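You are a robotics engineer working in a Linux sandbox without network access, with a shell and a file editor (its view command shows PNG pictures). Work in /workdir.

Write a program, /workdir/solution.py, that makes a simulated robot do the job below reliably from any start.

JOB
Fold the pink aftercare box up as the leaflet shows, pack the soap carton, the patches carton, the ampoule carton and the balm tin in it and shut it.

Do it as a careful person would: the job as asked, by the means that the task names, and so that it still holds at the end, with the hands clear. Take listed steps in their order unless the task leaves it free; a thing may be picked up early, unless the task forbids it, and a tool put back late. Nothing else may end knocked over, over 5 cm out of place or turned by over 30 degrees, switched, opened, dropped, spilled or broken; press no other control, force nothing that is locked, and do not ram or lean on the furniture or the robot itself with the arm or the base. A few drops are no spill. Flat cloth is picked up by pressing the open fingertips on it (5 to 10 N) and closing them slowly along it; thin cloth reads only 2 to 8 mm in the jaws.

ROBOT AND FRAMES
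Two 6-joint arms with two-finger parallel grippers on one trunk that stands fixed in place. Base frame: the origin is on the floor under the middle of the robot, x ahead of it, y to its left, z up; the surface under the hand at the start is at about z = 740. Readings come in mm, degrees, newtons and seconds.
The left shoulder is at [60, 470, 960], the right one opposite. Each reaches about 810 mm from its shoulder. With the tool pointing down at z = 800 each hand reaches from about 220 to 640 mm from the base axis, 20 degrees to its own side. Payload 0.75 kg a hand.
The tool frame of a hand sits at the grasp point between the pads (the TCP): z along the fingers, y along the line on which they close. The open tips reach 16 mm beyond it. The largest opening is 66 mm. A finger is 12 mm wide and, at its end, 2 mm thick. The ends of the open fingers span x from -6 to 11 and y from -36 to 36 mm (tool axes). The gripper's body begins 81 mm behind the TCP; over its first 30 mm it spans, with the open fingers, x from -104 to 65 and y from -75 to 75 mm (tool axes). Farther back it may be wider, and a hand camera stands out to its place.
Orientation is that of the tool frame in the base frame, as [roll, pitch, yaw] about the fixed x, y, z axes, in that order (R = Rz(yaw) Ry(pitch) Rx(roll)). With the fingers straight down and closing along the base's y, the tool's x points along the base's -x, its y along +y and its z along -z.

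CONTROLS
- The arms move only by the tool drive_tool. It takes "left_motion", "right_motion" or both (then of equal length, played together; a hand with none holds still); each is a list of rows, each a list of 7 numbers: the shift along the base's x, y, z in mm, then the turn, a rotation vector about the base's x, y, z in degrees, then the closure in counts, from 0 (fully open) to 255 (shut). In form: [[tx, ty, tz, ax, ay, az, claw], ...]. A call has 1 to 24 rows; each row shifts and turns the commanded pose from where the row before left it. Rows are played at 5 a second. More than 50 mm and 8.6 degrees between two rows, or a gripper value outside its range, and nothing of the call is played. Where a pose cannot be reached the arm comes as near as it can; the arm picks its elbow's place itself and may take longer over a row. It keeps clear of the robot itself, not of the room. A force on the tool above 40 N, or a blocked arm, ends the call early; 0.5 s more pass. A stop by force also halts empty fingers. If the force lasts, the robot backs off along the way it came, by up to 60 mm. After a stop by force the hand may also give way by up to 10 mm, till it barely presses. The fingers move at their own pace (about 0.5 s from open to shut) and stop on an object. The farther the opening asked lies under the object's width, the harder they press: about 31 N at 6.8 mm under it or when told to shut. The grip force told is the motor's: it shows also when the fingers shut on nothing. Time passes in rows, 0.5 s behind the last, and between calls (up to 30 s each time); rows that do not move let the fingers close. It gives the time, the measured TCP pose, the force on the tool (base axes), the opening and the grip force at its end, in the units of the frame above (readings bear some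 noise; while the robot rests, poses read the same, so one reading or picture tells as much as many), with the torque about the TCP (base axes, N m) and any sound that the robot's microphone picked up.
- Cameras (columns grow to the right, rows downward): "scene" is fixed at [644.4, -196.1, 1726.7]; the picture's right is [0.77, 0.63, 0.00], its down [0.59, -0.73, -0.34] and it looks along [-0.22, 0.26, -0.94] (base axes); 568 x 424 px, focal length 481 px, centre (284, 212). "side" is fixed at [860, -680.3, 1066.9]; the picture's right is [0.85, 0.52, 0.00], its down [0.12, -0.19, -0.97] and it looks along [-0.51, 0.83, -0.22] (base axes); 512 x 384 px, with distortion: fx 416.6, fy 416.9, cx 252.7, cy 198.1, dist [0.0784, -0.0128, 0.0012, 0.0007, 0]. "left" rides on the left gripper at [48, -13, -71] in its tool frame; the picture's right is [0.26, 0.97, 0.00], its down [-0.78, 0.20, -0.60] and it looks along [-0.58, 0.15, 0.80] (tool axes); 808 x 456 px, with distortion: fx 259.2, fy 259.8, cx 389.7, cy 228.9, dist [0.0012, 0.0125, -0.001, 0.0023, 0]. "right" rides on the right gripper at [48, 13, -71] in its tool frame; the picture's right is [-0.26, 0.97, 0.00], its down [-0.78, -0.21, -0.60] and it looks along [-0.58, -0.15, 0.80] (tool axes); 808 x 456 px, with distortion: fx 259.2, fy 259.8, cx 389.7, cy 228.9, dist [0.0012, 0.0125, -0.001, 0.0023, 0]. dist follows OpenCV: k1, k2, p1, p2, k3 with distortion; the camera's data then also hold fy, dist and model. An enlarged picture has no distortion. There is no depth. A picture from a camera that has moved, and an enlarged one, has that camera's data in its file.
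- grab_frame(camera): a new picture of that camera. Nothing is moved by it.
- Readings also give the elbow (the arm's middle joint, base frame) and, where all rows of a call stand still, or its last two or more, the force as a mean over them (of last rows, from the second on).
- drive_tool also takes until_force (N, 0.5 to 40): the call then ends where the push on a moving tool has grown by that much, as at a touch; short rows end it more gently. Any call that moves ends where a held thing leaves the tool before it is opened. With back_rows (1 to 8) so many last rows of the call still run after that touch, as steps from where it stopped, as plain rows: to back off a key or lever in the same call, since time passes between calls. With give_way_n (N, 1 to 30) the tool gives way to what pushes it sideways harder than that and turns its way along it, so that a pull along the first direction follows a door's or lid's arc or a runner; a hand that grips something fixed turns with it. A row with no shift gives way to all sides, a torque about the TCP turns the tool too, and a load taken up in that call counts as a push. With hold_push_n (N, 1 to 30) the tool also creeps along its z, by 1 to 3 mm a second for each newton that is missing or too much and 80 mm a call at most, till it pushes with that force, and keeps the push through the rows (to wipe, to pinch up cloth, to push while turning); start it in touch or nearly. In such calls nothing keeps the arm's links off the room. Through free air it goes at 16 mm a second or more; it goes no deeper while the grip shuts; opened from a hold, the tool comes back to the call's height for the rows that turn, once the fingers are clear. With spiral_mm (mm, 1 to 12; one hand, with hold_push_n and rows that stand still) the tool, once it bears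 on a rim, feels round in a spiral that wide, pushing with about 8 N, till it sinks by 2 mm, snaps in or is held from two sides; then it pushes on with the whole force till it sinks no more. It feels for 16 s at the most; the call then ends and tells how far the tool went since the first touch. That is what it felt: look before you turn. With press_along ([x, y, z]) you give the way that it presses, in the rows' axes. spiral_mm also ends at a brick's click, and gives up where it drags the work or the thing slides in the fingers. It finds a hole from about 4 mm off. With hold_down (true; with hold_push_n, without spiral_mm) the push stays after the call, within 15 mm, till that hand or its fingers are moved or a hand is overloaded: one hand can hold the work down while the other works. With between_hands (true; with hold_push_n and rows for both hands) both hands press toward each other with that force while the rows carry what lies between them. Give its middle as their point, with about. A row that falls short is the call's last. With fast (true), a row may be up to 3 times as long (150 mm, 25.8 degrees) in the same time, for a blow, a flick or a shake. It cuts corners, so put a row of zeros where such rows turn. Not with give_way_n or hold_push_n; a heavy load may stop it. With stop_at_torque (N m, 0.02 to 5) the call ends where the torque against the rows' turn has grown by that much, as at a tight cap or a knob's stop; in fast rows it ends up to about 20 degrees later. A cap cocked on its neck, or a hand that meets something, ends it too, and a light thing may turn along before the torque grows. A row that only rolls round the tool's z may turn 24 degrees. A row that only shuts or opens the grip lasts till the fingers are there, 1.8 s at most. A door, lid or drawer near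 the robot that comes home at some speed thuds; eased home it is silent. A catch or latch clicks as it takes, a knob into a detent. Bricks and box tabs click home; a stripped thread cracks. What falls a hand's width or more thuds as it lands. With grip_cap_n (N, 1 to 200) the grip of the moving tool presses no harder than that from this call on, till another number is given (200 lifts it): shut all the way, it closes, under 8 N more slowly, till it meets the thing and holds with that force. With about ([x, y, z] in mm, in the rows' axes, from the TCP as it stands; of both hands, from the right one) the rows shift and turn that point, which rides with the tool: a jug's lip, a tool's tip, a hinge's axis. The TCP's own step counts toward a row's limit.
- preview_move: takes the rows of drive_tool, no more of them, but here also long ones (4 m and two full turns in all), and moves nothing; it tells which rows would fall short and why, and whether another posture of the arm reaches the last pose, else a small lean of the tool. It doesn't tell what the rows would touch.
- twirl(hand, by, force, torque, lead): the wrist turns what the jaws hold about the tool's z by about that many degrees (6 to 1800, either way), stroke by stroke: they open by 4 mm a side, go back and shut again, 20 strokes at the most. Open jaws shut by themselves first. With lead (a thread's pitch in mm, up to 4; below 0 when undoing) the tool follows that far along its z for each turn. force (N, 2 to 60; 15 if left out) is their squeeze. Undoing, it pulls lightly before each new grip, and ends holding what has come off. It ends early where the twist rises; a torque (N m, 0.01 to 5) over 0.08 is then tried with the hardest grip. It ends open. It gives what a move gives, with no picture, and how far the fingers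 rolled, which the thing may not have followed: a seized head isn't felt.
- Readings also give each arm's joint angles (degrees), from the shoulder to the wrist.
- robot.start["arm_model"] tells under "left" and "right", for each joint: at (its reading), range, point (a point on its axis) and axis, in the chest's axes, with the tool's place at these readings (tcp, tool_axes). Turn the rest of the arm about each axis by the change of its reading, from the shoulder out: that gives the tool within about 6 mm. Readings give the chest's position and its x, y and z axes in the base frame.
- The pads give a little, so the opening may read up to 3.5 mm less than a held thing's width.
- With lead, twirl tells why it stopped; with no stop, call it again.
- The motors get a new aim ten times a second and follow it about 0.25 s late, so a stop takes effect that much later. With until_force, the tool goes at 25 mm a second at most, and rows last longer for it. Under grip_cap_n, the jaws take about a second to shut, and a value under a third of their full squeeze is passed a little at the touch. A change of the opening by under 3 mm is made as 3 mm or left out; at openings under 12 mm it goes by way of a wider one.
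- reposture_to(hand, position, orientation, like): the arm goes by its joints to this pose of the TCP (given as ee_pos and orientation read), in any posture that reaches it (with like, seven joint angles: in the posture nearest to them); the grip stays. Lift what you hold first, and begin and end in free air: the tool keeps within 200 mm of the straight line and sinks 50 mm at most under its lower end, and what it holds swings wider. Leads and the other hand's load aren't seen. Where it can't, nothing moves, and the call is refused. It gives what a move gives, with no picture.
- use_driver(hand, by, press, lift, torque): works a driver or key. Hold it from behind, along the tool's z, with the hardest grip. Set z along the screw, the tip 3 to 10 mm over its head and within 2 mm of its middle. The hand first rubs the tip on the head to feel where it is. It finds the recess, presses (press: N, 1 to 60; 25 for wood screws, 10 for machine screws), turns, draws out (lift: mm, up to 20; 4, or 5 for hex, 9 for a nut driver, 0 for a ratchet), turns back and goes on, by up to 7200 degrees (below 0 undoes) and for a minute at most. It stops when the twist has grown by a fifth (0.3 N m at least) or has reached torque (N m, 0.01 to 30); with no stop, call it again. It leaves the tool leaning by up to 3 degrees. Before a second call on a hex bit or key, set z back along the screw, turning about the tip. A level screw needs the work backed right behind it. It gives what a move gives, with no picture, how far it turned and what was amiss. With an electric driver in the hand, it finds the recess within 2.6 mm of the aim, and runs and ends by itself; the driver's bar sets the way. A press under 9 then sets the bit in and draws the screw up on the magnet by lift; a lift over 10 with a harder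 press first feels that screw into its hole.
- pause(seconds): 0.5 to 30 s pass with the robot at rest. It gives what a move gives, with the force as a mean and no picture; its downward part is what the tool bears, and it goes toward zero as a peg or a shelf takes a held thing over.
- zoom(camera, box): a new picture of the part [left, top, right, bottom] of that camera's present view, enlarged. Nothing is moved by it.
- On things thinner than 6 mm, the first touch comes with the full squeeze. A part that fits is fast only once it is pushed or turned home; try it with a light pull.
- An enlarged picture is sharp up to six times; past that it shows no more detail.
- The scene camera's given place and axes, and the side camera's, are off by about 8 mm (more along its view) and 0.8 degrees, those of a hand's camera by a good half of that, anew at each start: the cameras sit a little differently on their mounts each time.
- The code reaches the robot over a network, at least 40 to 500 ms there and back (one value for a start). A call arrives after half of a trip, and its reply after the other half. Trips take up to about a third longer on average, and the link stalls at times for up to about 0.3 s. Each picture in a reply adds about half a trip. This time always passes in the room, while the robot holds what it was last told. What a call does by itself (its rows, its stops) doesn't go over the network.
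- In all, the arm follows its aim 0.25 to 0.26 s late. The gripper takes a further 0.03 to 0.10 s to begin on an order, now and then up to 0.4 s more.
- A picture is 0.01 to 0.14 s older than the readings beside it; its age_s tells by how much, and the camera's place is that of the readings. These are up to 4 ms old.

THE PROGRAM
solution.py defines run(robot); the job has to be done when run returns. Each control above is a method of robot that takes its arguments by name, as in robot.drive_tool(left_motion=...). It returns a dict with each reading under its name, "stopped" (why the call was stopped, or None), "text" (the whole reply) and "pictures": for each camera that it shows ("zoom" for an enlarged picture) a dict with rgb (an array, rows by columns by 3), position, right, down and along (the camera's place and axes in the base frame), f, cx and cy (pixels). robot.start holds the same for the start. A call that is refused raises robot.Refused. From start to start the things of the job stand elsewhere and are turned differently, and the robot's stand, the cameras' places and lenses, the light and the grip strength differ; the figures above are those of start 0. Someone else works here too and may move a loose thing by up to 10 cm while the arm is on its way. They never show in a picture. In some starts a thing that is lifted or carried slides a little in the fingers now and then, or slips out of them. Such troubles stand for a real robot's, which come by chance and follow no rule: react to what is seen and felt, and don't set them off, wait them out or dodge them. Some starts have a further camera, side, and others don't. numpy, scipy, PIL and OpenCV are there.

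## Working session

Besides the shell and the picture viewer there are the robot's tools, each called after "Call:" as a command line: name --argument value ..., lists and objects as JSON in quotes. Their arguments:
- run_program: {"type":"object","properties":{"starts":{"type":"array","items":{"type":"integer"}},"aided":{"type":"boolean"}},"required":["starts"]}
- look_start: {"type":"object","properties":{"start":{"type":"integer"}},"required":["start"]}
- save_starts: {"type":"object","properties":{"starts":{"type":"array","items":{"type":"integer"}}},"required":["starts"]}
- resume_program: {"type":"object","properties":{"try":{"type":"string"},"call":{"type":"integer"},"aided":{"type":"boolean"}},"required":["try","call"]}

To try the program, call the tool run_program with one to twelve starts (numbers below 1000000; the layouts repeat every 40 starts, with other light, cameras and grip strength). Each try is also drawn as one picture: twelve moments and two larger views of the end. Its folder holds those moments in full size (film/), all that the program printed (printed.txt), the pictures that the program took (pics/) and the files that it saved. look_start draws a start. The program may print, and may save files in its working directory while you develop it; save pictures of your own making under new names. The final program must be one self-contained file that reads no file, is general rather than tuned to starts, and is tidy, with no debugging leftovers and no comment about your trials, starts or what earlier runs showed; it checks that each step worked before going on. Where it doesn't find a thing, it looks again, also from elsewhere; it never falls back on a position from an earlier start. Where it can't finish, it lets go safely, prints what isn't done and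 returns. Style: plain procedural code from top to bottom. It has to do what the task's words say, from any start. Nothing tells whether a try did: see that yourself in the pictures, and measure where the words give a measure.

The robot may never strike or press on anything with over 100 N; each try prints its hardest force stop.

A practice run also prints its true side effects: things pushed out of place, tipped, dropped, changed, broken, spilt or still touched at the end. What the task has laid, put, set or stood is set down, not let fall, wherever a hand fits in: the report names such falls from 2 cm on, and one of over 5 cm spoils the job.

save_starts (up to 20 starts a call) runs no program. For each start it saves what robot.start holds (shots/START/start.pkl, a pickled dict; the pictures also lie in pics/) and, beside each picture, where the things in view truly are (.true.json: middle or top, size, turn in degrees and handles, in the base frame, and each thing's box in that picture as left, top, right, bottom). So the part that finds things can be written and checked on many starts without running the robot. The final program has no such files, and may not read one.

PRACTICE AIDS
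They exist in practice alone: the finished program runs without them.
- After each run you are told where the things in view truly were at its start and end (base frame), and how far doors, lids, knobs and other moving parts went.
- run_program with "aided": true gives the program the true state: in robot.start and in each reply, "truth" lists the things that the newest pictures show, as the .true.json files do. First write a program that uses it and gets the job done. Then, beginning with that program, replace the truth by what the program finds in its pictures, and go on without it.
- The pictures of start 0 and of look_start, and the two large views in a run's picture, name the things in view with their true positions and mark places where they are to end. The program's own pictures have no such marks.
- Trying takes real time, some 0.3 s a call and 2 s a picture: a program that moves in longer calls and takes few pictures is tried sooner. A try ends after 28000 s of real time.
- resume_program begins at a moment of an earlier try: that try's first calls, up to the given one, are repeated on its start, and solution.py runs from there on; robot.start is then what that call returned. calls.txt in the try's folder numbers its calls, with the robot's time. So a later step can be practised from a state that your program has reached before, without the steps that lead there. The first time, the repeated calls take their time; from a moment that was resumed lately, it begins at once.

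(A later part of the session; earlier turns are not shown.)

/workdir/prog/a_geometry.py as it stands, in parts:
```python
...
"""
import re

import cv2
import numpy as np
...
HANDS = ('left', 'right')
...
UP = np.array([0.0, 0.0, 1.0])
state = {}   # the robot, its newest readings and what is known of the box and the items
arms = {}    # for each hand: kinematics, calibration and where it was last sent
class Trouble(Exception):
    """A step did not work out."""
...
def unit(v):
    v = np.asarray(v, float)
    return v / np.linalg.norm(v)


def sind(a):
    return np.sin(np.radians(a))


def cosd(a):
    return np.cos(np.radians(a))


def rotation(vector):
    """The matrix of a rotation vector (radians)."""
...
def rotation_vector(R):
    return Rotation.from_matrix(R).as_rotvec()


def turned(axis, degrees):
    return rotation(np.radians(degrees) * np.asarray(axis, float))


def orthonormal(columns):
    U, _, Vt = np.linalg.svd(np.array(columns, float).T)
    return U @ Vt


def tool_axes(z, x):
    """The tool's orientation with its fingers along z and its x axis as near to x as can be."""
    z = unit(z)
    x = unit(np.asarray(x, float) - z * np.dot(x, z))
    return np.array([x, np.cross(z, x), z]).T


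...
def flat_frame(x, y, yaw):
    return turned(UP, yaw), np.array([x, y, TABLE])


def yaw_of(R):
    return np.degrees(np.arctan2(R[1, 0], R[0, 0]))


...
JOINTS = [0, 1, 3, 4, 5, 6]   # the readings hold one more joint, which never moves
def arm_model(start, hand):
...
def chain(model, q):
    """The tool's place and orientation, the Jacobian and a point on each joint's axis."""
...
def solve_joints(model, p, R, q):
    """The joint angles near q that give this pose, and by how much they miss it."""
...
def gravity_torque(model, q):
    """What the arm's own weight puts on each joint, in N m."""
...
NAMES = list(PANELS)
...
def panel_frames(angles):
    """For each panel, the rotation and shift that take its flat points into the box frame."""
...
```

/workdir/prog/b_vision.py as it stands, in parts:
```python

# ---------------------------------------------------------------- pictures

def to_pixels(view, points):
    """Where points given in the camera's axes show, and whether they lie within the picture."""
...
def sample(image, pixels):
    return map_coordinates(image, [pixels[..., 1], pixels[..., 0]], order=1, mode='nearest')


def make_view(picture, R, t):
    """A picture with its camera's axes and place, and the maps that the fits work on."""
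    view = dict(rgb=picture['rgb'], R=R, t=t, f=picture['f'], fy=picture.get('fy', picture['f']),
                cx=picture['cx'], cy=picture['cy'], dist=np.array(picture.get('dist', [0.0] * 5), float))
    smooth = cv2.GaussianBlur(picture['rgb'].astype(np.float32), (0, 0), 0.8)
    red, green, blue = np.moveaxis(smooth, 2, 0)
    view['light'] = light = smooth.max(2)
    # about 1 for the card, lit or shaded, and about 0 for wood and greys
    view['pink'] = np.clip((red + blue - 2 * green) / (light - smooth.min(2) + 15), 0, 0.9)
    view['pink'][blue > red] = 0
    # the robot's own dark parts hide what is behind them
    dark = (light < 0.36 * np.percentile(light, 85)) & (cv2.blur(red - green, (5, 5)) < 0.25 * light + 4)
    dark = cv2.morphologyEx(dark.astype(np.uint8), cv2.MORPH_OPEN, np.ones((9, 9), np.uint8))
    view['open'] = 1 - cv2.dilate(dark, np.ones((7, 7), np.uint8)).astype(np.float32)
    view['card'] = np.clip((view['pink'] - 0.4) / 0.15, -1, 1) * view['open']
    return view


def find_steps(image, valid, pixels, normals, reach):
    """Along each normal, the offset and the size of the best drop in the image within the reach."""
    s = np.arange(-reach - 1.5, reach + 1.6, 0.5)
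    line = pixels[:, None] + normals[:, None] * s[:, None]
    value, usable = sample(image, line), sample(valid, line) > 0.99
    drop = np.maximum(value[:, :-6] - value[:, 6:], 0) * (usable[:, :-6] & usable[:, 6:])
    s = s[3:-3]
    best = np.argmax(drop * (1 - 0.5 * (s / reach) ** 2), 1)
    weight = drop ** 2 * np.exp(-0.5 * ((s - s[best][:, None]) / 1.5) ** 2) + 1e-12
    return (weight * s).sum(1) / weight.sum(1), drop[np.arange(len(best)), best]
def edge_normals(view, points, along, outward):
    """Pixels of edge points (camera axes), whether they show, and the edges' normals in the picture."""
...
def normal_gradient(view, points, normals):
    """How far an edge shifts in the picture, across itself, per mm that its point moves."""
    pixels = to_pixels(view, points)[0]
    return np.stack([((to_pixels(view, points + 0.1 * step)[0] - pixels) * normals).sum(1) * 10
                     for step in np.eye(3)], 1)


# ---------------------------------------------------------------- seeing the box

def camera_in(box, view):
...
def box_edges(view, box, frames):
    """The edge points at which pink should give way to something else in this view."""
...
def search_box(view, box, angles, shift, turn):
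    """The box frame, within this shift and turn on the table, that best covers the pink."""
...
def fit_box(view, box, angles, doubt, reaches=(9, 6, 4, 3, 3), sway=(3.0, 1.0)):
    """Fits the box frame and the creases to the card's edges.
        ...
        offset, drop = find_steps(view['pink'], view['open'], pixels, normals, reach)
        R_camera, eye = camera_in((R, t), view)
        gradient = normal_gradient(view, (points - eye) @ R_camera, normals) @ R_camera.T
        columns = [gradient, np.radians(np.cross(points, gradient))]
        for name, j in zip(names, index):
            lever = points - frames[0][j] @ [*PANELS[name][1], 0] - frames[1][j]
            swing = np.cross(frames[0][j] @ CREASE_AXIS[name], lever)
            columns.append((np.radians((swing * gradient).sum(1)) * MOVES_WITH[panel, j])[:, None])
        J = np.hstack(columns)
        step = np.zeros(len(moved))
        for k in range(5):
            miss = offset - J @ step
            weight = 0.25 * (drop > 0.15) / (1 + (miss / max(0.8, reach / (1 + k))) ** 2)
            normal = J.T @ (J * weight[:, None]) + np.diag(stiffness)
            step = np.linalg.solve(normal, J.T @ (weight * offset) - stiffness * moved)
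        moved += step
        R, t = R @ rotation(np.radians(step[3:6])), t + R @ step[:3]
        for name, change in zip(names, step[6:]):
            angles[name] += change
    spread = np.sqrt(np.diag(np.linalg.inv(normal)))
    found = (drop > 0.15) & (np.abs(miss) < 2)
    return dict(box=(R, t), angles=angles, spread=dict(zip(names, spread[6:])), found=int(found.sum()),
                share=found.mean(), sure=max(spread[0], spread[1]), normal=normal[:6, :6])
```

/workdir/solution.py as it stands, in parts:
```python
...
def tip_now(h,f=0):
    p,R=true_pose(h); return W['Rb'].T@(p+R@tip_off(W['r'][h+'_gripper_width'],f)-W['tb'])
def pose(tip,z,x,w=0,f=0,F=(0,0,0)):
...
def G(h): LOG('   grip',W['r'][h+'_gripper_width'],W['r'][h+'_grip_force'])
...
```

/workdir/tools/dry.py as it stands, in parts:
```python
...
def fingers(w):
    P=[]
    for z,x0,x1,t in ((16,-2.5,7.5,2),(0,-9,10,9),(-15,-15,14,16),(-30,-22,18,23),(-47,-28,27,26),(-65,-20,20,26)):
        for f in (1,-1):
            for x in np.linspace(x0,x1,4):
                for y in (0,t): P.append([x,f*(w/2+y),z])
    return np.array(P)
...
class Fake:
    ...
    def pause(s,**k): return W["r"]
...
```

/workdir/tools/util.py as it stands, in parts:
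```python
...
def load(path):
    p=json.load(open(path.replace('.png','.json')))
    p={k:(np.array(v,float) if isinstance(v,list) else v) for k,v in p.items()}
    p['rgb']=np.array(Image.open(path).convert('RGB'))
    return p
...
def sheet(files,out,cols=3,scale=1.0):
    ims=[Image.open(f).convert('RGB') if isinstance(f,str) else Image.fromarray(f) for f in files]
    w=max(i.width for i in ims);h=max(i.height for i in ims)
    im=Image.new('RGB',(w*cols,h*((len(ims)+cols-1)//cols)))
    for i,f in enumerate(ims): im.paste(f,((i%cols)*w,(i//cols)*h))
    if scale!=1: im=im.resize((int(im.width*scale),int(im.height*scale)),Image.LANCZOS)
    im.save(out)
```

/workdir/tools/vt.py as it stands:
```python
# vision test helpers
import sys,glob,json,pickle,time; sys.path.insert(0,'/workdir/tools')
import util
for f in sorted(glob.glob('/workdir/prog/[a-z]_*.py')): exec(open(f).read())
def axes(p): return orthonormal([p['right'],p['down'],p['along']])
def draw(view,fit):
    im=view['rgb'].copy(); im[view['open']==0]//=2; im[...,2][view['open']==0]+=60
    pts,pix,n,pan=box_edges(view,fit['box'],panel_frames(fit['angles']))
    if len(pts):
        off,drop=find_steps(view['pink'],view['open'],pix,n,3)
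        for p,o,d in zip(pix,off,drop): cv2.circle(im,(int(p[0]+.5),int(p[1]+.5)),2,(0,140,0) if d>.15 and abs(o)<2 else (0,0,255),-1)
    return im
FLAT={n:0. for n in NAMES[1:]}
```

View /tmp/a.png

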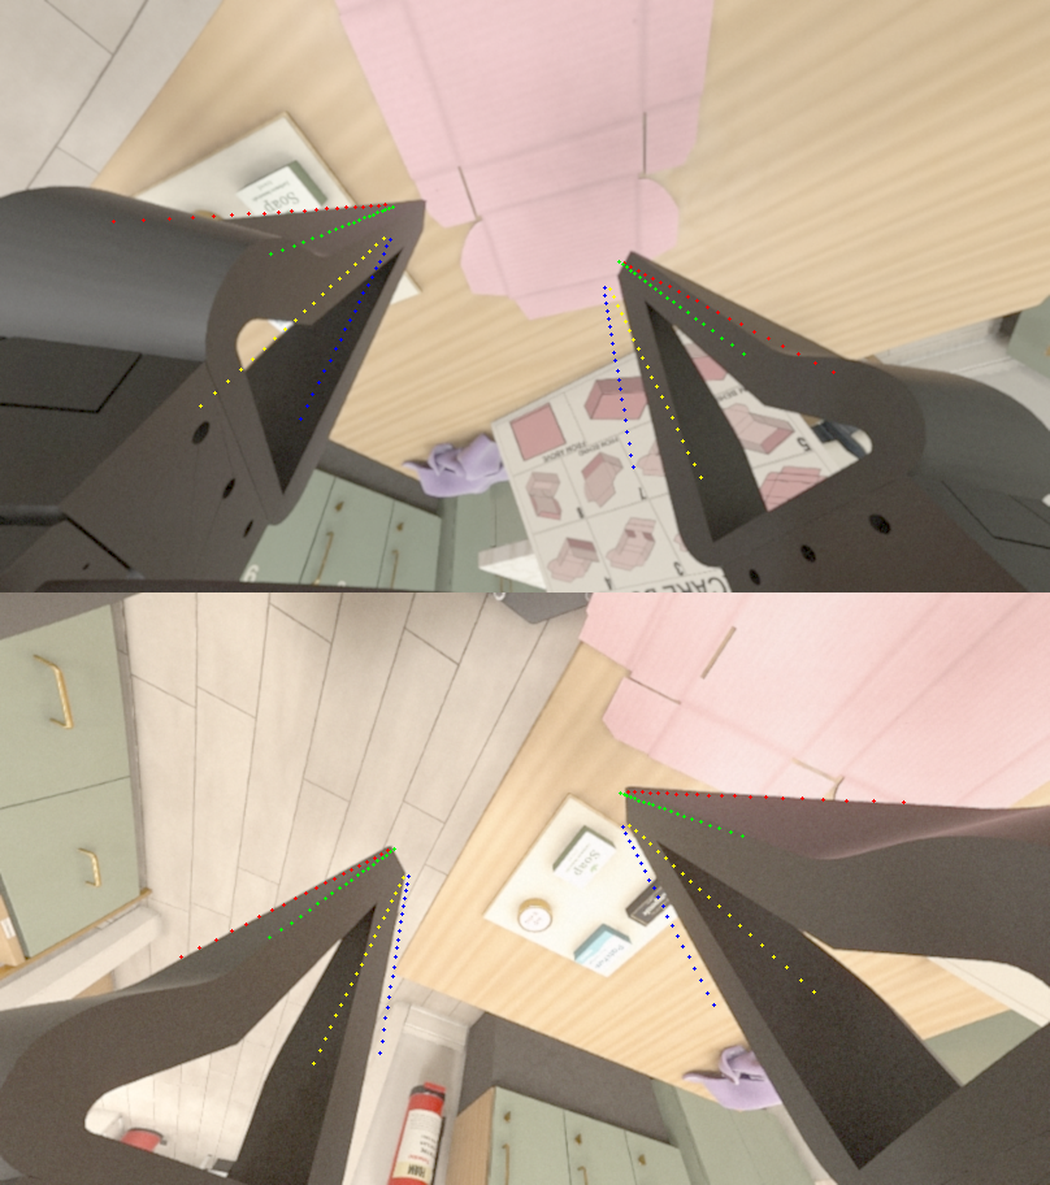

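```bash
cd /workdir && cat > /tmp/t3.py <<'EOF'
exec(open('/workdir/tools/vt.py').read())
from scipy.optimize import least_squares
MOUNT={h:(orthonormal([(0.256*s,0.9667,0),(-0.7757,0.2053*s,-0.5968),(-0.5769,0.1527*s,0.8024)]),np.array([48,-12.4*s,-71.0])) for h,s in (('left',1),('right',-1))}
def lines(g):
    # g: dyA0, dyA1, yB(gap), dxC0.., 
    tip=33+g[0]
    A=np.linspace((7.5,tip+2+g[1],16),(18,tip+23+g[2],-30),47)[2:24:2]
    B=np.linspace((7.5,tip,16),(-2.5,tip,16),11)[2:-2]
    C=np.linspace((-2.5,tip+g[3],16),(-22,tip+4.8+g[4],-30),47)[3:46:3]
    P=[];T=[];O=[]
    for f in (1,-1):
        for L,o in ((A,(1,.3,.3)),(B,(0,-1,.3)),(C,(-.5,-1,0))):
            L=L*(1,f,1); P+=list(L); T+=[unit(L[1]-L[0])]*len(L); O+=[np.array(o)*(1,f,1)]*len(L)
    return np.array(P),np.array(T),np.array(O)
def fit(v,R0,t0,g):
    P,T,O=lines(g); img=-np.log(v['light']+20); ones=np.ones_like(img)
    pix,ins,n=edge_normals(v,(P-t0)@R0,T@R0,O@R0)
    gr=np.stack(np.meshgrid(*[np.arange(-16,16.1,2)]*3),-1).reshape(-1,3)
    px=to_pixels(v,(P[None]-t0-gr[:,None])@R0)[0]
    sc=np.clip(sample(img,px-4*n)-sample(img,px+4*n),-1,0.8).sum(1); m=np.r_[gr[sc.argmax()],0,0,0.]
    for reach in (7,4,3,3):
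        R=rotation(np.radians(m[3:]))@R0; t=t0+m[:3]; c=(P-t)@R
        pix,ins,n=edge_normals(v,c,T@R,O@R); off,drop=find_steps(-v['light'],ones,pix,n,reach); G=normal_gradient(v,c,n)@R.T
        J=-np.c_[G,np.radians(np.cross(P-t,G))]; K=1/np.array([5,5,5,.3,.3,.3])**2; st=np.zeros(6)
        for k in range(5):
            e=off-J@st; w=4*(drop>25)/(1+(e/max(.5,reach/(1+2*k)))**2); st=np.linalg.solve(J.T@(J*w[:,None])+np.diag(K),J.T@(w*off)-K*m)
        m+=st
    return m,pix+n*off[:,None],n,(drop>25)&(abs(e)<1.5),e
V=[]
for s in range(40):
    S=pickle.load(open(f'/workdir/shots/{s}/start.pkl','rb'))
    for h in HANDS: v=make_view(S['pictures'][h],*MOUNT[h]); V.append((h,{k:x for k,x in v.items() if k not in('pink','open','card')}))
g=np.zeros(5)
for it in range(4):
    F=[fit(v,*MOUNT[h],g) for h,v in V]; M=np.array([f[0] for f in F])
    print('ok',np.mean([f[3].mean() for f in F]).round(3),np.min([f[3].mean() for f in F]).round(2),'rms',np.sqrt(np.mean(np.concatenate([f[4][f[3]]**2 for f in F]))).round(3),'mean L',M[::2].mean(0).round(2),'R',M[1::2].mean(0).round(2),'sd',M.std(0).round(2))
    # joint update of g (Schur)
    H=np.eye(5)*1e-2; b=np.zeros(5)
    for (h,v),(m,obs,n,ok,e) in zip(V,F):
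        def res(x):
            R=rotation(np.radians(x[3:6]))@MOUNT[h][0]; px=to_pixels(v,(lines(x[6:])[0]-MOUNT[h][1]-x[:3])@R)[0]
            return np.r_[((px-obs)*n).sum(1)[ok]*2,x[:6]/[3,3,3,.3,.3,.3]]
        x=np.r_[m,g]; r=res(x); J=np.array([(res(x+1e-3*d)-r)/1e-3 for d in np.eye(11)]).T; A=J.T@J; c=J.T@r; Ai=np.linalg.inv(A[:6,:6])
        H+=A[6:,6:]-A[6:,:6]@Ai@A[:6,6:]; b+=c[6:]-A[6:,:6]@Ai@c[:6]
    g-=np.linalg.solve(H,b); print('g',g.round(2),np.sqrt(np.diag(np.linalg.inv(H))).round(2))
print(np.round(np.nanmean([np.where(f[3],f[4],np.nan) for f in F[::2]],0),1)); print(np.round(np.nanmean([np.where(f[3],f[4],np.nan) for f in F[1::2]],0),1))
print(np.abs(M).max(0).round(1), M[10:12].round(1))
EOF
python3 /tmp/t3.py
```

```text
ok 0.733 0.59 rms 0.724 mean L [-1.61  1.07  1.15  0.37  0.27 -0.07] R [-1.56  0.52  1.38 -0.35  0.26 -0.02] sd [3.54 2.91 4.45 0.38 0.13 0.19]
g [ 0.05  4.64 -0.16  0.53  1.45] [0.11 0.36 0.38 0.05 0.05]
ok 0.934 0.83 rms 0.459 mean L [-0.27  0.09  0.04 -0.2   0.39 -0.01] R [-0.26  1.52  0.32  0.24  0.42 -0.1 ] sd [3.54 3.11 4.62 0.3  0.1  0.23]
g [0.9  5.42 0.84 0.67 1.92] [0.1  0.25 0.28 0.04 0.04]
ok 0.987 0.92 rms 0.279 mean L [ 1.61 -0.75 -2.83 -0.54  0.14 -0.04] R [ 1.6   2.42 -2.59  0.59  0.18 -0.07] sd [3.67 3.49 4.73 0.61 0.14 0.23]
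g [ 1.32  4.12 -0.59  0.49  1.76] [0.1  0.24 0.26 0.04 0.04]
ok 0.986 0.94 rms 0.221 mean L [ 1.86 -1.06 -4.02 -0.57  0.04 -0.15] R [ 1.84  2.76 -3.8   0.62  0.09  0.05] sd [3.69 3.7  4.8  0.64 0.14 0.25]
g [ 1.19  4.37 -0.34  0.56  1.82] [0.1  0.23 0.26 0.04 0.04]
[ 0.   0.  -0.  -0.1 -0.1 -0.1 -0.2 -0.3 -0.3 -0.3 -0.4  0.2  0.2  0.2
  0.2  0.2  0.2  0.2 -0.1 -0.1 -0.1 -0.1 -0.1 -0.1 -0.1 -0.1 -0.1 -0.1
 -0.1 -0.1 -0.1 -0.2 -0.2  0.   0.   0.   0.1  0.   0.1  0.1  0.2  0.2
  0.2  0.2 -0.2 -0.2 -0.2 -0.1 -0.1 -0.1 -0.1  0.   0.   0.1  0.1  0.
  0.  -0.   0.   0.1  0.1  0.1  0.1  0.1  0.2  0.2]
[-0.  -0.   0.   0.   0.1  0.   0.1  0.2  0.2  0.2  0.3 -0.3 -0.3 -0.2
 -0.1 -0.1 -0.1 -0.1  0.1  0.   0.   0.1  0.1  0.   0.1  0.   0.1  0.1
  0.1  0.1  0.1  0.1  0.1  0.   0.  -0.  -0.  -0.1 -0.1 -0.2 -0.3 -0.3
 -0.4 -0.5  0.2  0.2  0.2  0.2  0.2  0.2  0.2 -0.1 -0.1 -0.1 -0.1 -0.1
 -0.1 -0.1 -0.1 -0.1 -0.1 -0.2 -0.1 -0.1 -0.2 -0.2]
[10.   9.6 13.4  1.2  0.4  0.7] [[  3.5  -3.1 -10.   -0.5  -0.1  -0.4]
 [  3.4   1.4  -4.4   0.7   0.1  -0.2]]
```

```bash
cd /workdir && ls runs/009_start0/pics | head -40; cat >> /tmp/t3.py <<'EOF'
ims=[]
for k in (6,7,14,15):
    h,v=V[k]; m=F[k][0]; R=rotation(np.radians(m[3:]))@MOUNT[h][0]; P=lines(g)[0]; px=to_pixels(v,(P-MOUNT[h][1]-m[:3])@R)[0]
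    for f in (0,1):
        c=px[f*len(P)//2+14].astype(int); crop=v['rgb'][c[1]-30:c[1]+30,c[0]-35:c[0]+35]; im=cv2.resize((255*(crop/255.)**.5).astype(np.uint8),None,fx=5,fy=5,interpolation=cv2.INTER_CUBIC)
        for q in px: cv2.circle(im,tuple(((q-(c[0]-35,c[1]-30)+.5)*5).astype(int).tolist()),1,(255,0,0),-1)
        ims.append(im)
util.sheet(ims,'/tmp/a.png',4,1)
EOF
python3 /tmp/t3.py >/dev/null
```

```text
000_left.json
000_left.png
000_right.json
000_right.png
000_scene.json
000_scene.png
000_side.json
000_side.png
003_zoom.json
003_zoom.png
004_zoom.json
004_zoom.png
005_zoom.json
005_zoom.png
009_zoom.json
009_zoom.png
010_zoom.json
010_zoom.png
011_zoom.json
011_zoom.png
015_zoom.json
015_zoom.png
016_zoom.json
016_zoom.png
017_zoom.json
017_zoom.png
021_zoom.json
021_zoom.png
022_zoom.json
022_zoom.png
023_zoom.json
023_zoom.png
```

View /tmp/a.png

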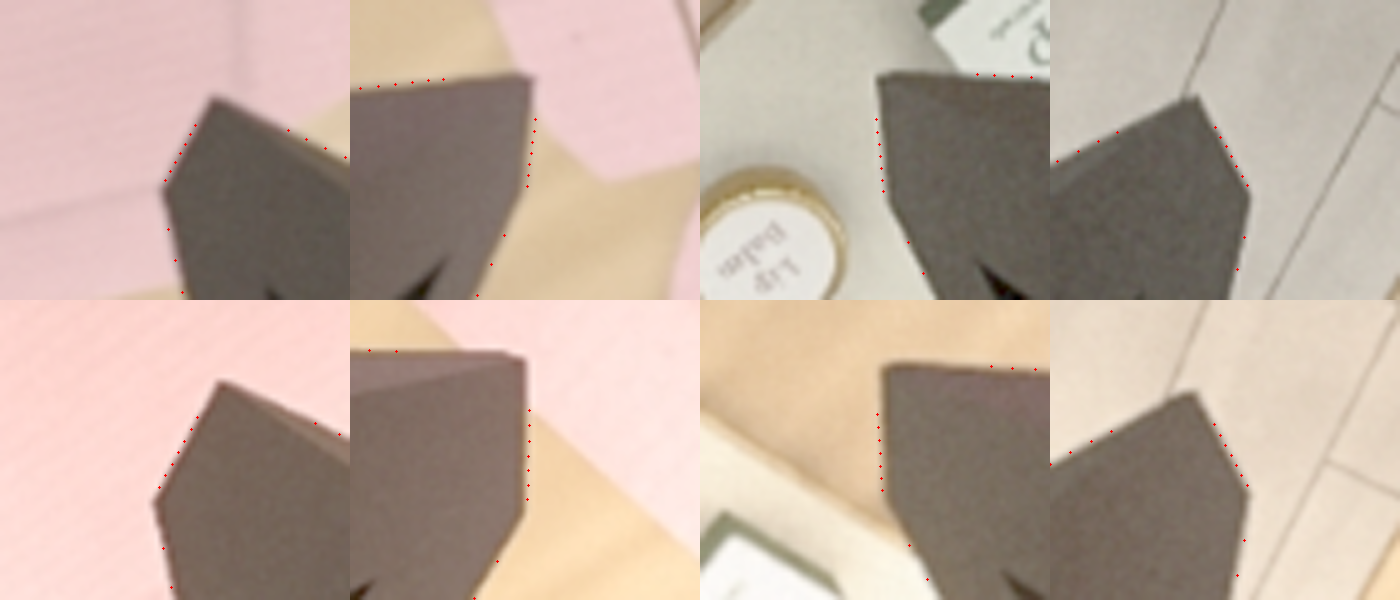

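```bash
cd /workdir && python3 - <<'EOF'
s=open('/tmp/t3.py').read()
s=s.replace("""    A=np.linspace((7.5,tip+2+g[1],16),(18,tip+23+g[2],-30),47)[2:24:2]
    B=np.linspace((7.5,tip,16),(-2.5,tip,16),11)[2:-2]
    C=np.linspace((-2.5,tip+g[3],16),(-22,tip+4.8+g[4],-30),47)[3:46:3]""","""    z=16+g[9]
    A=np.linspace((7.5+g[5],tip+2+g[1],z),(18+g[7],tip+23+g[2],-30),47)[2:24:2]
    B=np.linspace((7.5+g[5],tip,z),(-2.5+g[6],tip,z),11)[2:-2]
    C=np.linspace((-2.5+g[6],tip+g[3],z),(-22+g[8],tip+4.8+g[4],-30),47)[3:46:3]""")
s=s.replace("g=np.zeros(5)","g=np.array([0,0,0,0,0,1.5,0,0,0,0.]); GP=1/np.array([2,.2,2,.05,2,3,3,3,3,2])**2").replace("H=np.eye(5)*1e-2; b=np.zeros(5)","H=np.diag(GP); b=GP*g").replace("np.eye(11)","np.eye(16)").replace("range(4):\n    F","range(5):\n    F").replace("[ok]*2,","[ok]*1,").replace("w=4*(drop","w=1*(drop").replace("[3,3,3,.3,.3,.3]","[3.7,3.7,4.7,.3,.3,.3]")
open('/tmp/t3.py','w').write(s)
EOF
python3 /tmp/t3.py
```

```text
ok 0.694 0.58 rms 0.539 mean L [-1.24  0.75  4.29  0.15  0.13 -0.14] R [-1.3   0.89  4.79 -0.15  0.13  0.1 ] sd [3.44 2.87 4.61 0.17 0.03 0.2 ]
g [-1.84 -0.02 -1.62  0.   -0.16  1.86  4.32  0.33  7.05 -1.39] [0.57 0.2  0.9  0.05 0.22 0.68 1.06 0.55 1.27 1.46]
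ok 0.79 0.74 rms 0.292 mean L [-0.16  1.04 -0.11 -0.07 -0.01 -0.06] R [-0.14  0.46  0.14  0.07 -0.   -0.02] sd [3.29 2.75 4.26 0.11 0.05 0.17]
g [-1.46  0.07 -1.87 -0.01 -0.51  1.93  3.17  0.33  6.89 -1.92] [0.48 0.18 0.89 0.05 0.16 0.67 0.78 0.55 1.18 1.31]
ok 0.985 0.92 rms 0.371 mean L [-0.25  1.03  0.65 -0.02 -0.09 -0.09] R [-0.22  0.47  0.86  0.01 -0.08  0.01] sd [3.27 2.74 4.33 0.12 0.06 0.18]
g [-1.3   0.1  -2.05 -0.02 -0.61  2.06  2.76  0.36  6.78 -2.42] [0.49 0.18 0.85 0.04 0.15 0.67 0.79 0.54 1.17 1.3 ]
ok 0.987 0.92 rms 0.162 mean L [-0.23  1.03  0.22 -0.   -0.02 -0.07] R [-0.2   0.47  0.43  0.01 -0.01 -0.02] sd [3.28 2.74 4.42 0.16 0.07 0.19]
g [-1.3   0.09 -1.95 -0.03 -0.61  2.09  2.76  0.33  6.78 -2.48] [0.49 0.18 0.86 0.04 0.14 0.67 0.79 0.54 1.17 1.29]
ok 0.987 0.92 rms 0.161 mean L [-0.24  1.04  0.21 -0.   -0.01 -0.07] R [-0.21  0.47  0.42  0.01  0.   -0.02] sd [3.29 2.74 4.41 0.16 0.07 0.19]
g [-1.3   0.09 -1.92 -0.03 -0.61  2.1   2.75  0.33  6.77 -2.49] [0.49 0.18 0.86 0.04 0.14 0.67 0.79 0.54 1.17 1.29]
[-0.1 -0.1 -0.  -0.1 -0.  -0.  -0.  -0.  -0.  -0.   0.   0.   0.  -0.
  0.  -0.  -0.  -0.  -0.  -0.  -0.   0.  -0.  -0.   0.  -0.   0.   0.
  0.  -0.   0.  -0.  -0.   0.1  0.1  0.1  0.1  0.   0.   0.1  0.   0.
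 -0.   0.  -0.1 -0.1 -0.  -0.   0.   0.   0.  -0.  -0.   0.   0.   0.
  0.   0.  -0.   0.   0.   0.   0.   0.   0.   0. ]
[-0.   0.   0.   0.   0.   0.  -0.   0.  -0.  -0.  -0.  -0.1 -0.1 -0.1
 -0.   0.1  0.   0.1  0.1  0.1  0.   0.1  0.   0.   0.1  0.1 -0.   0.1
 -0.  -0.  -0.  -0.  -0.  -0.1 -0.  -0.  -0.   0.   0.   0.   0.  -0.
  0.1  0.   0.   0.   0.   0.   0.   0.   0.  -0.  -0.  -0.  -0.  -0.
  0.   0.   0.  -0.   0.  -0.  -0.   0.  -0.  -0. ]
[ 9.3  8.  10.3  0.4  0.2  0.5] [[ 1.1 -0.7 -5.5  0.2 -0.  -0.3]
 [ 1.1 -0.6 -0.1  0.1  0.  -0.3]]
```

View /tmp/a.png

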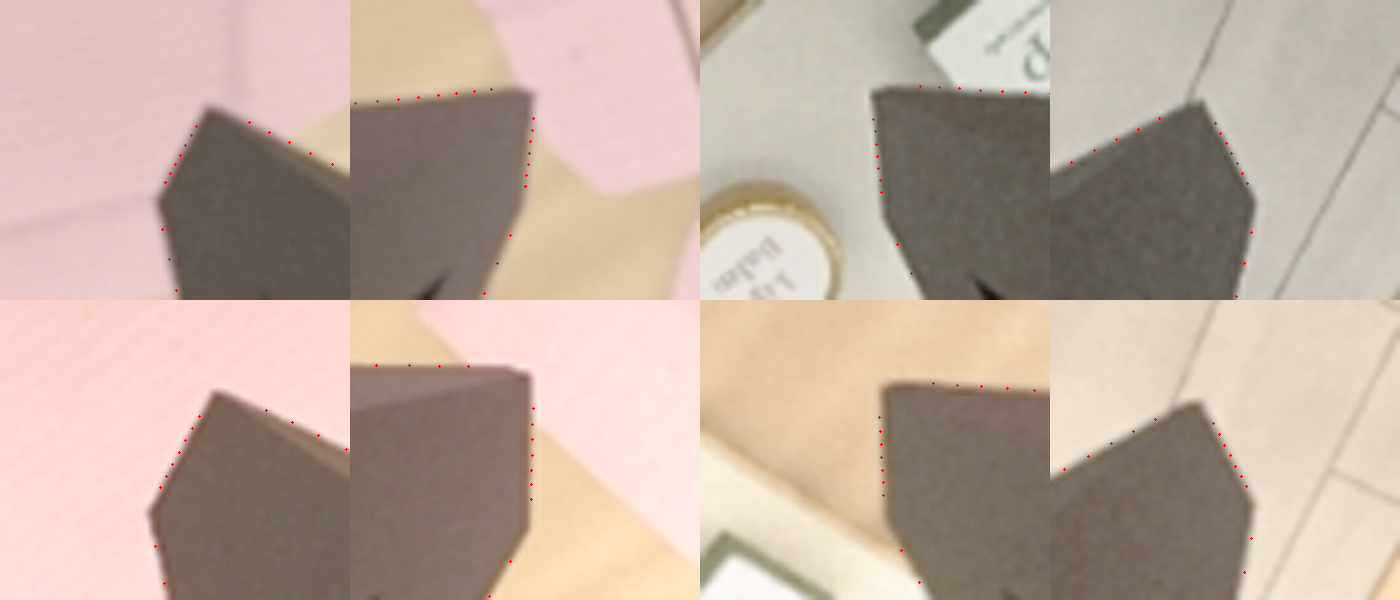

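```bash
cd /workdir && sed -i 's|g=np.array(\[0,0,0,0,0,1.5,0,0,0,0.\]); GP=1/np.array(\[2,.2,2,.05,2,3,3,3,3,2\])|g=np.array([-.3,0,-1.5,0,-.6,1,1.3,-.5,5.5,0.]); GP=1/np.array([2,.2,4,.05,2,5,5,5,9,.02])|' /tmp/t3.py && python3 /tmp/t3.py | sed -n 9,10p; cp /tmp/t3.py tools/fingerfit.py
```

```text
ok 0.986 0.94 rms 0.162 mean L [-0.04  0.75  0.48  0.   -0.01 -0.07] R [-0.02  0.79  0.7   0.    0.01 -0.02] sd [3.37 2.8  4.53 0.16 0.08 0.19]
g [-0.47  0.08 -1.05 -0.03 -0.41  1.31  1.72  0.11  4.93 -0.  ] [0.19 0.18 0.75 0.04 0.1  0.47 0.51 0.53 0.53 0.02]
```

```bash
cd /workdir && python3 - <<'EOF'
s=open('prog/a_geometry.py').read()
s=s.replace("import re\n","import re\nfrom collections import namedtuple\n")
open('prog/a_geometry.py','w').write(s)
s=open('prog/b_vision.py').read()
s=s.replace('''def make_view(picture, R, t):
    """A picture with its camera's axes and place, and the maps that the fits work on."""''','''def make_view(picture, R, t):
    """A picture with its camera's axes and place, and the maps that the fits work on."""''')
s=s.replace('''    # the robot's own dark parts hide what is behind them
    dark = (light < 0.36 * np.percentile(light, 85)) & (cv2.blur(red - green, (5, 5)) < 0.25 * light + 4)
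    dark = cv2.morphologyEx(dark.astype(np.uint8), cv2.MORPH_OPEN, np.ones((9, 9), np.uint8))
    view['open'] = 1 - cv2.dilate(dark, np.ones((7, 7), np.uint8)).astype(np.float32)
    view['card'] = np.clip((view['pink'] - 0.4) / 0.15, -1, 1) * view['open']
    return view
''','''    view['card'] = np.clip((view['pink'] - 0.4) / 0.15, -1, 1)
    view['open'] = np.ones_like(light)
    # the robot's own dark parts hide what is behind them
    dark = (light < 0.36 * np.percentile(light, 85)) & (cv2.blur(red - green, (5, 5)) < 0.25 * light + 4)
    hide(view, cv2.morphologyEx(dark.astype(np.uint8), cv2.MORPH_OPEN, np.ones((9, 9), np.uint8)))
    return view


def hide(view, mask):
    """Takes these pixels, and a margin round them, out of the fits."""
    view['open'] *= 1 - cv2.dilate(mask, np.ones((7, 7), np.uint8))
    view['card'] *= view['open']
''')
open('prog/b_vision.py','w').write(s)
EOF
cat > prog/c_motion.py <<'EOF'


# ---------------------------------------------------------------- moving

# p and R: the tool in the base frame; width: the gap between the tips; load: the force and torque
# that it is to exert; squeeze: how far under that width the jaws are told to shut
Pose = namedtuple('Pose', 'p R width load squeeze')

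OPEN = 66.0
SHUT = 66.0   # as a squeeze: all the way
TIP = np.array([4.0, 0.0, 16.0])   # the middle of the shut tips, in the tool's axes
SHOULDER = {'left': np.array([60, 470, 960.0]), 'right': np.array([60, -470, 960.0])}

# The joints are soft, so each command leads its aim by what the joint will fall short.
SAG = np.radians([0, 0.15, 0.1, 0.6, 0.55, 0])            # per N m of the arm's own weight
YIELD = np.radians([0.72, 0.22, 0.27, 1.5, 0.62, 5])      # per N m of load
FRICTION = np.radians([0.24, 0.8, 0.6, 0.2, 0.2, 0.42])   # against the way it moves


def reading(hand, name):
    return state['readings'][f'{hand}_{name}']


def read_pose(hand):
    R = Rotation.from_euler('xyz', reading(hand, 'orientation'), degrees=True).as_matrix()
    return np.array(reading(hand, 'ee_pos')), R


def read_joints(hand):
    q = np.radians(reading(hand, 'joint angles'))[JOINTS]
    return solve_joints(arms[hand]['model'], *read_pose(hand), q)[0]


def joint_error(hand, q):
    """By how much the joints truly stand off their readings."""
    arm = arms[hand]
    return arm['offset'] + arm['nudge']


def true_joints(hand):
    q = read_joints(hand)
    return q + joint_error(hand, q)


def tip_offset(width, finger):
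    """A fingertip in the tool's axes: finger is 1 or -1, along the tool's y, or 0 for the middle."""
    return TIP + (0, finger * width / 2, 0)


def pose(tip, z, x, width=0.0, finger=0, push=(0, 0, 0), squeeze=0.0, frame=None):
    """The pose that puts a fingertip at this place, fingers along z, and pushes there with that force.

    Places and directions are in the box frame, unless another is given.
    """
    R_frame, t_frame = frame or state['box']
    R, force = R_frame @ tool_axes(z, x), R_frame @ push
    offset = R @ tip_offset(width, finger)
    return Pose(t_frame + R_frame @ tip - offset, R, width, np.r_[force, np.cross(offset, force)] / 1000, squeeze)


def tip_now(hand, finger=0):
    """Where a fingertip is, in the box frame."""
    p, R = chain(arms[hand]['model'], true_joints(hand))[:2]
    tip = p + R @ tip_offset(reading(hand, 'gripper_width'), finger)
    return (tip - state['box'][1]) @ state['box'][0]


def commands_for(hand, path, speed):
    """The poses and claw counts to command, five a second, so that the hand follows this path."""
    arm, commands = arms[hand], []
    for end in path:
        start = arm['aim']
        turn = rotation_vector(end.R @ start.R.T)
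        seconds = max(np.linalg.norm(end.p - start.p) / speed, np.degrees(np.linalg.norm(turn)) / 35,
                      abs(end.width - start.width) / min(120, 0.7 * speed),
                      100 * np.linalg.norm(end.load[:3] - start.load[:3]))
        rows = max(1, int(np.ceil(5 * seconds - 0.001)))
        for share in np.arange(1, rows + 1) / rows:
            q, miss = solve_joints(arm['model'], start.p + share * (end.p - start.p),
                                   rotation(share * turn) @ start.R, arm['q'])
            if miss > 1:
                raise Trouble(f'the {hand} hand cannot reach a pose')
            load = start.load + share * (end.load - start.load)
            loaded = q - joint_error(hand, q) + YIELD * (chain(arm['model'], q)[2].T @ (load * (1, 1, 1, 1, 1, 1)))
            arm['way'] = np.clip(arm['way'] + np.degrees(loaded - arm['loaded']) / 0.15, -1, 1)
            arm['q'], arm['loaded'] = q, loaded
            arm['command'] = loaded - SAG * gravity_torque(arm['model'], q) + FRICTION * arm['way']
            asked = start.width + share * (end.width - start.width) - end.squeeze
            commands.append((*chain(arm['model'], arm['command'])[:2], round(255 * np.clip(1 - asked / OPEN, 0, 1))))
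        arm['aim'] = end
    return commands


def play(commands, **options):
    """Sends the commanded poses to the robot as rows of steps."""
    first, count = 0, max(len(poses) for poses in commands.values())
    while first < count:
        motions = {}
        for hand, poses in commands.items():
            p, R = arms[hand]['sent']
            rows = motions[f'{hand}_motion'] = []
            for i in range(first, min(count, first + 24)):
                p_next, R_next, claw = poses[min(i, len(poses) - 1)]
                step = np.r_[p_next - p, np.degrees(rotation_vector(R_next @ R.T))]
                step /= max(1, np.linalg.norm(step[:3]) / 49, np.linalg.norm(step[3:]) / 8.5)
                rows.append([*step.tolist(), int(claw)])
                p, R = p + step[:3], rotation(np.radians(step[3:])) @ R
            arms[hand]['sent'] = p, R
        state['readings'] = state['robot'].drive_tool(**motions, **options)
        stopped = state['readings']['stopped']
        if not stopped:
            first += 24
            continue
        for hand in commands:
            arms[hand].update(sent=read_pose(hand), adrift=True)
        if 'left the tool' not in stopped:
            raise Trouble(stopped)
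        first += max(0, int(re.search(r'row (\d+)', stopped).group(1)) - 1)


def go(speed=120, cap=None, **paths):
    """Moves one hand or both through poses, at that many mm a second, with the grip capped."""
    options = {'grip_cap_n': cap} if cap else {}
    play({hand: commands_for(hand, path if isinstance(path, list) else [path], speed)
          for hand, path in paths.items()}, **options)


def wait(seconds):
    state['readings'] = state['robot'].pause(seconds=seconds)


def set_command(hand, p, R):
    """Gives the arm an absolute pose, from which later rows count. For free air only."""
    angles = Rotation.from_matrix(R).as_euler('xyz', degrees=True)
    state['readings'] = state['robot'].reposture_to(hand=hand, position=p.tolist(), orientation=angles.tolist(),
                                                    like=reading(hand, 'joint angles'))
    arms[hand].update(sent=(p, R), adrift=False)


def resync(hand):
    """After a stop the robot counts its rows from a pose that is known only roughly."""
    if arms[hand]['adrift']:
        set_command(hand, *arms[hand]['sent'])


def posture(hand, target):
    """The joint angles for this pose with the forearm and the wrist rolled least."""
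    side = 1 if hand == 'left' else -1
    tries = [solve_joints(arms[hand]['model'], target.p, target.R, [0.7 * side, 0.5, 1.6, forearm, 1.0, wrist])
             for forearm in (0, -1.2, 1.2) for wrist in (-2, 0, 2)]
    q, miss = min(tries, key=lambda found: 100 * found[1] + abs(found[0][3]) + 0.3 * abs(found[0][5]) + 5 * (found[0][4] < 0))
    if miss > 1:
        raise Trouble(f'the {hand} hand cannot reach a pose')
    return q


def travel(hand, target):
    """Goes through free air by the joints, which keeps clear of the wrist's singularity."""
    arm = arms[hand]
    start, end = arm['q'], posture(hand, target)
    steps = int(np.abs(end - start).max() / 0.1) + 2
    arm['nudge'] = np.zeros(6)
    go(200, **{hand: [Pose(*chain(arm['model'], q)[:2], target.width, np.zeros(6), target.squeeze)
                      for q in np.linspace(start, end, steps + 1)[1:]]})


def park(hand):
    side = 1 if hand == 'left' else -1
    travel(hand, Pose(np.array([330, 280 * side, 1000.0]), tool_axes(-UP, (-1, 0, 0)), OPEN, np.zeros(6), 0))


def start_up(robot):
    state.update(robot=robot, readings=robot.start)
    for hand in HANDS:
        side = 1 if hand == 'left' else -1
        arm = arms[hand] = dict(model=arm_model(robot.start, hand), offset=np.zeros(6), nudge=np.zeros(6),
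                                way=np.zeros(6))
        p, R = np.array([330, 280 * side, 1000.0]), tool_axes(-UP, (-1, 0, 0))
        set_command(hand, p, R)
        arm['q'] = arm['loaded'] = read_joints(hand)
        arm['aim'] = Pose(p, R, OPEN, np.zeros(6), 0)
        arm['mount'] = (orthonormal([(0.256 * side, 0.9667, 0), (-0.7757, 0.2053 * side, -0.5968),
                                     (-0.5769, 0.1527 * side, 0.8024)]), np.array([48, -12.4 * side, -71.0]))
EOF
sed -i 's/ @ (load \* (1, 1, 1, 1, 1, 1)))/ @ load)/' prog/c_motion.py
cat > prog/d_looking.py <<'EOF'


# ---------------------------------------------------------------- looking with the hands

# The finger on the tool's +y side, with y counted from half the opening: three straight stretches
# of its outline as the hand's camera sees it (both ends, and the way out), and its bulk.
FINGER_OUTLINE = [((9.2, 2.5, 14), (13.2, 11.1, -6), (1, 0.3, 0.3)),
                  ((6.9, -0.5, 16), (1.1, -0.5, 16), (0, -1, 0.3)),
                  ((-1.9, -0.2, 13), (-16.7, 3.8, -29), (-0.5, -1, 0))]
FINGER_BULK = np.array([(8.8, -0.5, 16), (-0.8, -0.5, 16), (8.8, 1.6, 16), (18, 22, -30), (-17, 4, -30),
                        (-23, 5.5, -47), (-23, 26, -47), (24, 26, -47)])


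def hand_view(hand):
    """A new picture from this hand's camera, with the fingers taken out of it."""
    picture = state['robot'].grab_frame(camera=hand)['pictures'][hand]
    p, R = chain(arms[hand]['model'], true_joints(hand))[:2]
    R_mount, t_mount = arms[hand]['mount']
    view = make_view(picture, R @ R_mount, p + R @ t_mount)
    mask = np.zeros(view['open'].shape, np.uint8)
    for finger in (1, -1):
        points = (FINGER_BULK + (0, reading(hand, 'gripper_width') / 2, 0)) * (1, finger, 1)
        pixels = to_pixels(view, (points - t_mount) @ R_mount)[0]
        cv2.fillConvexPoly(mask, cv2.convexHull(np.round(pixels).astype(np.int32)), 1)
    hide(view, mask)
    return view


def fit_mount(hand, view):
    """Finds how the camera sits on the hand from the outline of the open fingers."""
    points, along, outward = [], [], []
    for finger in (1, -1):
        for a, b, out in FINGER_OUTLINE:
            line = (np.linspace(a, b, 11) + (0, OPEN / 2, 0)) * (1, finger, 1)
            points += list(line)
            along += [unit(line[1] - line[0])] * len(line)
            outward += [np.multiply(out, (1, finger, 1))] * len(line)
    points, along, outward = np.array(points), np.array(along), np.array(outward)
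    R0, t0 = arms[hand]['mount']
    normals = edge_normals(view, (points - t0) @ R0, along @ R0, outward @ R0)[2]
    shifts = np.mgrid[-16:17:2, -16:17:2, -16:17:2].reshape(3, -1).T
    pixels = to_pixels(view, (points - t0 - shifts[:, None]) @ R0)[0]
    light = np.log(view['light'] + 20)
    contrast = np.clip(sample(light, pixels + 4 * normals) - sample(light, pixels - 4 * normals), -1, 0.8)
    change = np.r_[shifts[contrast.sum(1).argmax()], np.zeros(3)]
    stiffness = 1 / np.array([5, 5, 5, 0.3, 0.3, 0.3]) ** 2
    for reach in (7, 4, 3, 3):
        R, t = rotation(np.radians(change[3:])) @ R0, t0 + change[:3]
        pixels, _, normals = edge_normals(view, (points - t) @ R, along @ R, outward @ R)
        offset, rise = find_steps(-view['light'], np.ones_like(light), pixels, normals, reach)
        gradient = normal_gradient(view, (points - t) @ R, normals) @ R.T
        J = -np.c_[gradient, np.radians(np.cross(points - t, gradient))]
        step, _, miss = robust_step(J, offset, 1.0 * (rise > 25), reach, stiffness, change)
        change += step
    if np.mean((rise > 25) & (np.abs(miss) < 1)) < 0.8:
        return False
    arms[hand]['mount'] = rotation(np.radians(change[3:])) @ R0, t0 + change[:3]
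    return True
EOF
python3 - <<'EOF'
s=open('/workdir/prog/b_vision.py').read()
s=s.replace('''# ---------------------------------------------------------------- seeing the box
''','''def robust_step(J, offset, weight, reach, stiffness, moved):
    """The step that best explains the edges' offsets, heeding outliers little, with a pull back to the start.

    Returns it with its information matrix and what is left of each offset.
    """
    step = np.zeros(len(moved))
    for k in range(5):
        heed = weight / (1 + ((offset - J @ step) / max(0.8, reach / (1 + k))) ** 2)
        information = J.T @ (J * heed[:, None]) + np.diag(stiffness)
        step = np.linalg.solve(information, J.T @ (heed * offset) - stiffness * moved)
    return step, information, offset - J @ step


# ---------------------------------------------------------------- seeing the box
''')
a=s.index("        J = np.hstack(columns)"); b=s.index("        moved += step")
s=s[:a]+"        step, information, miss = robust_step(np.hstack(columns), offset, 0.25 * (drop > 0.15), reach, stiffness, moved)\n"+s[b:]
a=s.index("    spread = np.sqrt(np.diag(np.linalg.inv(normal)))")
s=s[:a]+'''    covariance = np.linalg.inv(information)
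    spread = np.sqrt(np.diag(covariance))
    found = (drop > 0.15) & (np.abs(miss) < 2)
    return dict(box=(R, t), angles=angles, spread=dict(zip(names, spread[6:])), found=int(found.sum()),
                share=found.mean(), sure=max(spread[0], spread[1]), covariance=covariance[:6, :6])
'''
open('/workdir/prog/b_vision.py','w').write(s)
EOF
cat > tools/body.py <<'EOF'
def boxpts(x,y,z,s=10):
    g=np.meshgrid(*[np.linspace(a,b,max(2,int((b-a)/s)+2)) for a,b in (x,y,z)]); return np.stack([k.ravel() for k in g],1)
def body_points(h):
    s=13 if h=='right' else -13
    return np.vstack([boxpts((-22,20),(-75,75),(-95,-70)),boxpts((40,59),(s-12,s+12),(-88,-68)),boxpts((-117,-63),(-28,28),(-135,-94),14),boxpts((-65,30),(-35,35),(-200,-95),20)])
def finger_points(w):
    return np.array([[x,f*(w/2+y),z] for z,x0,x1,t in ((16,-0.8,8.8,2),(8,-3.6,10.4,5.5),(0,-6.5,12,9),(-15,-12,15,16),(-30,-17,18,23),(-47,-24,27,26),(-65,-20,20,26)) for f in (1,-1) for x in np.linspace(x0,x1,4) for y in (0,t)])
BODY={h:body_points(h) for h in ('left','right')}
EOF
cat > exp/cal.py <<'EOF'
import pickle
FLAT={n:0. for n in NAMES[1:]}
def run(robot):
    start_up(robot); rng=np.random.default_rng(int(reading('left','ee_pos')[0]*10)); out=[]; extra=set()
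    state['box']=flat_frame(340,125,-46)
    travel('left',pose((0,40,230),-UP,(-1,0,0),OPEN,frame=flat_frame(330,110,-70))); wait(0.5); v=hand_view('left'); fit_mount('left',v)
    b=search_box(v,state['box'],FLAT,110,45); r=fit_box(v,b,FLAT,{},(20,14,9,6,4,3,3),(15,4)); state['box']=flat_frame(*r['box'][1][:2],yaw_of(r['box'][0]))
    for h in HANDS:
        M=arms[h]['model']; n=0; Rm,tm=arms[h]['mount']
        for it in range(20000):
            tip=state['box'][1]+state['box'][0]@[rng.uniform(-150,150),rng.uniform(-200,280),rng.uniform(50,200)]
            u=unit((tip-SHOULDER[h])*(1,1,0)); a=rng.uniform(0,360); b=rng.uniform(0,45) if n%3 else rng.uniform(0,15)
            P=pose(tip,(sind(b)*cosd(a),sind(b)*sind(a),-cosd(b)),turned(UP,rng.uniform(-100,100))@-u,OPEN,frame=(np.eye(3),np.zeros(3)))
            if np.linalg.norm(P.p-150*P.R[:,2]-SHOULDER[h]-(0,0,30))>575: continue
            vv={**v,'R':P.R@Rm,'t':P.p+P.R@tm}; 
            if len(box_edges(vv,state['box'],panel_frames(FLAT))[0])<130: continue
            try: q=posture(h,P)
            except Trouble: continue
            ok=q[4]>0.25 and arms[h]['q'][4]>0
            for qq in np.linspace(arms[h]['q'],q,10):
                p,R=chain(M,qq)[:2]; B=np.vstack([BODY[h],finger_points(66)])@R.T+p
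                ok&=B[:,2].min()>782 and np.hypot(np.maximum(B[:,0]-190,0),np.maximum(B[:,2]-833,0)).min()>35 and (B[:,1].min()>-130 if h=='left' else B[:,1].max()<170)
            if not ok: continue
            travel(h,P); r0=state['readings']; wait(0.5); z=robot.grab_frame(camera=h); extra|=set(state['readings'])
            out.append(dict(hand=h,r0={k:x for k,x in r0.items() if k!='pictures'},r={k:x for k,x in state['readings'].items() if k!='pictures'},pic=z['pictures'][h],truth=z.get('truth'),arm={k:x for k,x in arms[h].items() if k!='model'})); n+=1
            if n==30: break
        park(h)
    pickle.dump((robot.start['arm_model'],out),open('cal.pkl','wb')); print(len(out))
EOF
cat > tools/build.py <<'EOF'
# usage: build.py [extra.py ...] -> solution.py
import sys,glob
open('/workdir/solution.py','w').write(''.join(open(f).read() for f in sorted(glob.glob('/workdir/prog/[a-z]_*.py')))+''.join('\n'+open(f).read() for f in sys.argv[1:]))
EOF
python3 tools/build.py tools/body.py exp/cal.py && cat > /tmp/fake.py <<'EOF'
import pickle,numpy as np,os,time
os.chdir('/tmp'); G={}; exec(open('/workdir/solution.py').read(),G)
class F:
    start=pickle.load(open('/workdir/shots/5/start.pkl','rb'))
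    def drive_tool(s,**k): return {**s.start,'stopped':None}
    reposture_to=pause=grab_frame=drive_tool
t=time.time(); G['run'](F()); print(time.time()-t)
EOF
python3 /tmp/fake.py
```

```text
Traceback (most recent call last):
  File "/tmp/fake.py", line 7, in <module>
    t=time.time(); G['run'](F()); print(time.time()-t)
                   ~~~~~~~~^^^^^
  File "<string>", line 750, in run
_pickle.PicklingError: Can't pickle <class '__main__.Pose'>: attribute lookup Pose on __main__ failed
```

```bash
cd /workdir && sed -i "s/arm={k:x for k,x in arms\[h\].items() if k!='model'}/arm={k:(tuple(x) if k=='aim' else x) for k,x in arms[h].items() if k!='model'}/" exp/cal.py && python3 tools/build.py tools/body.py exp/cal.py && python3 /tmp/fake.py
```

```text
60
5.529008388519287
```

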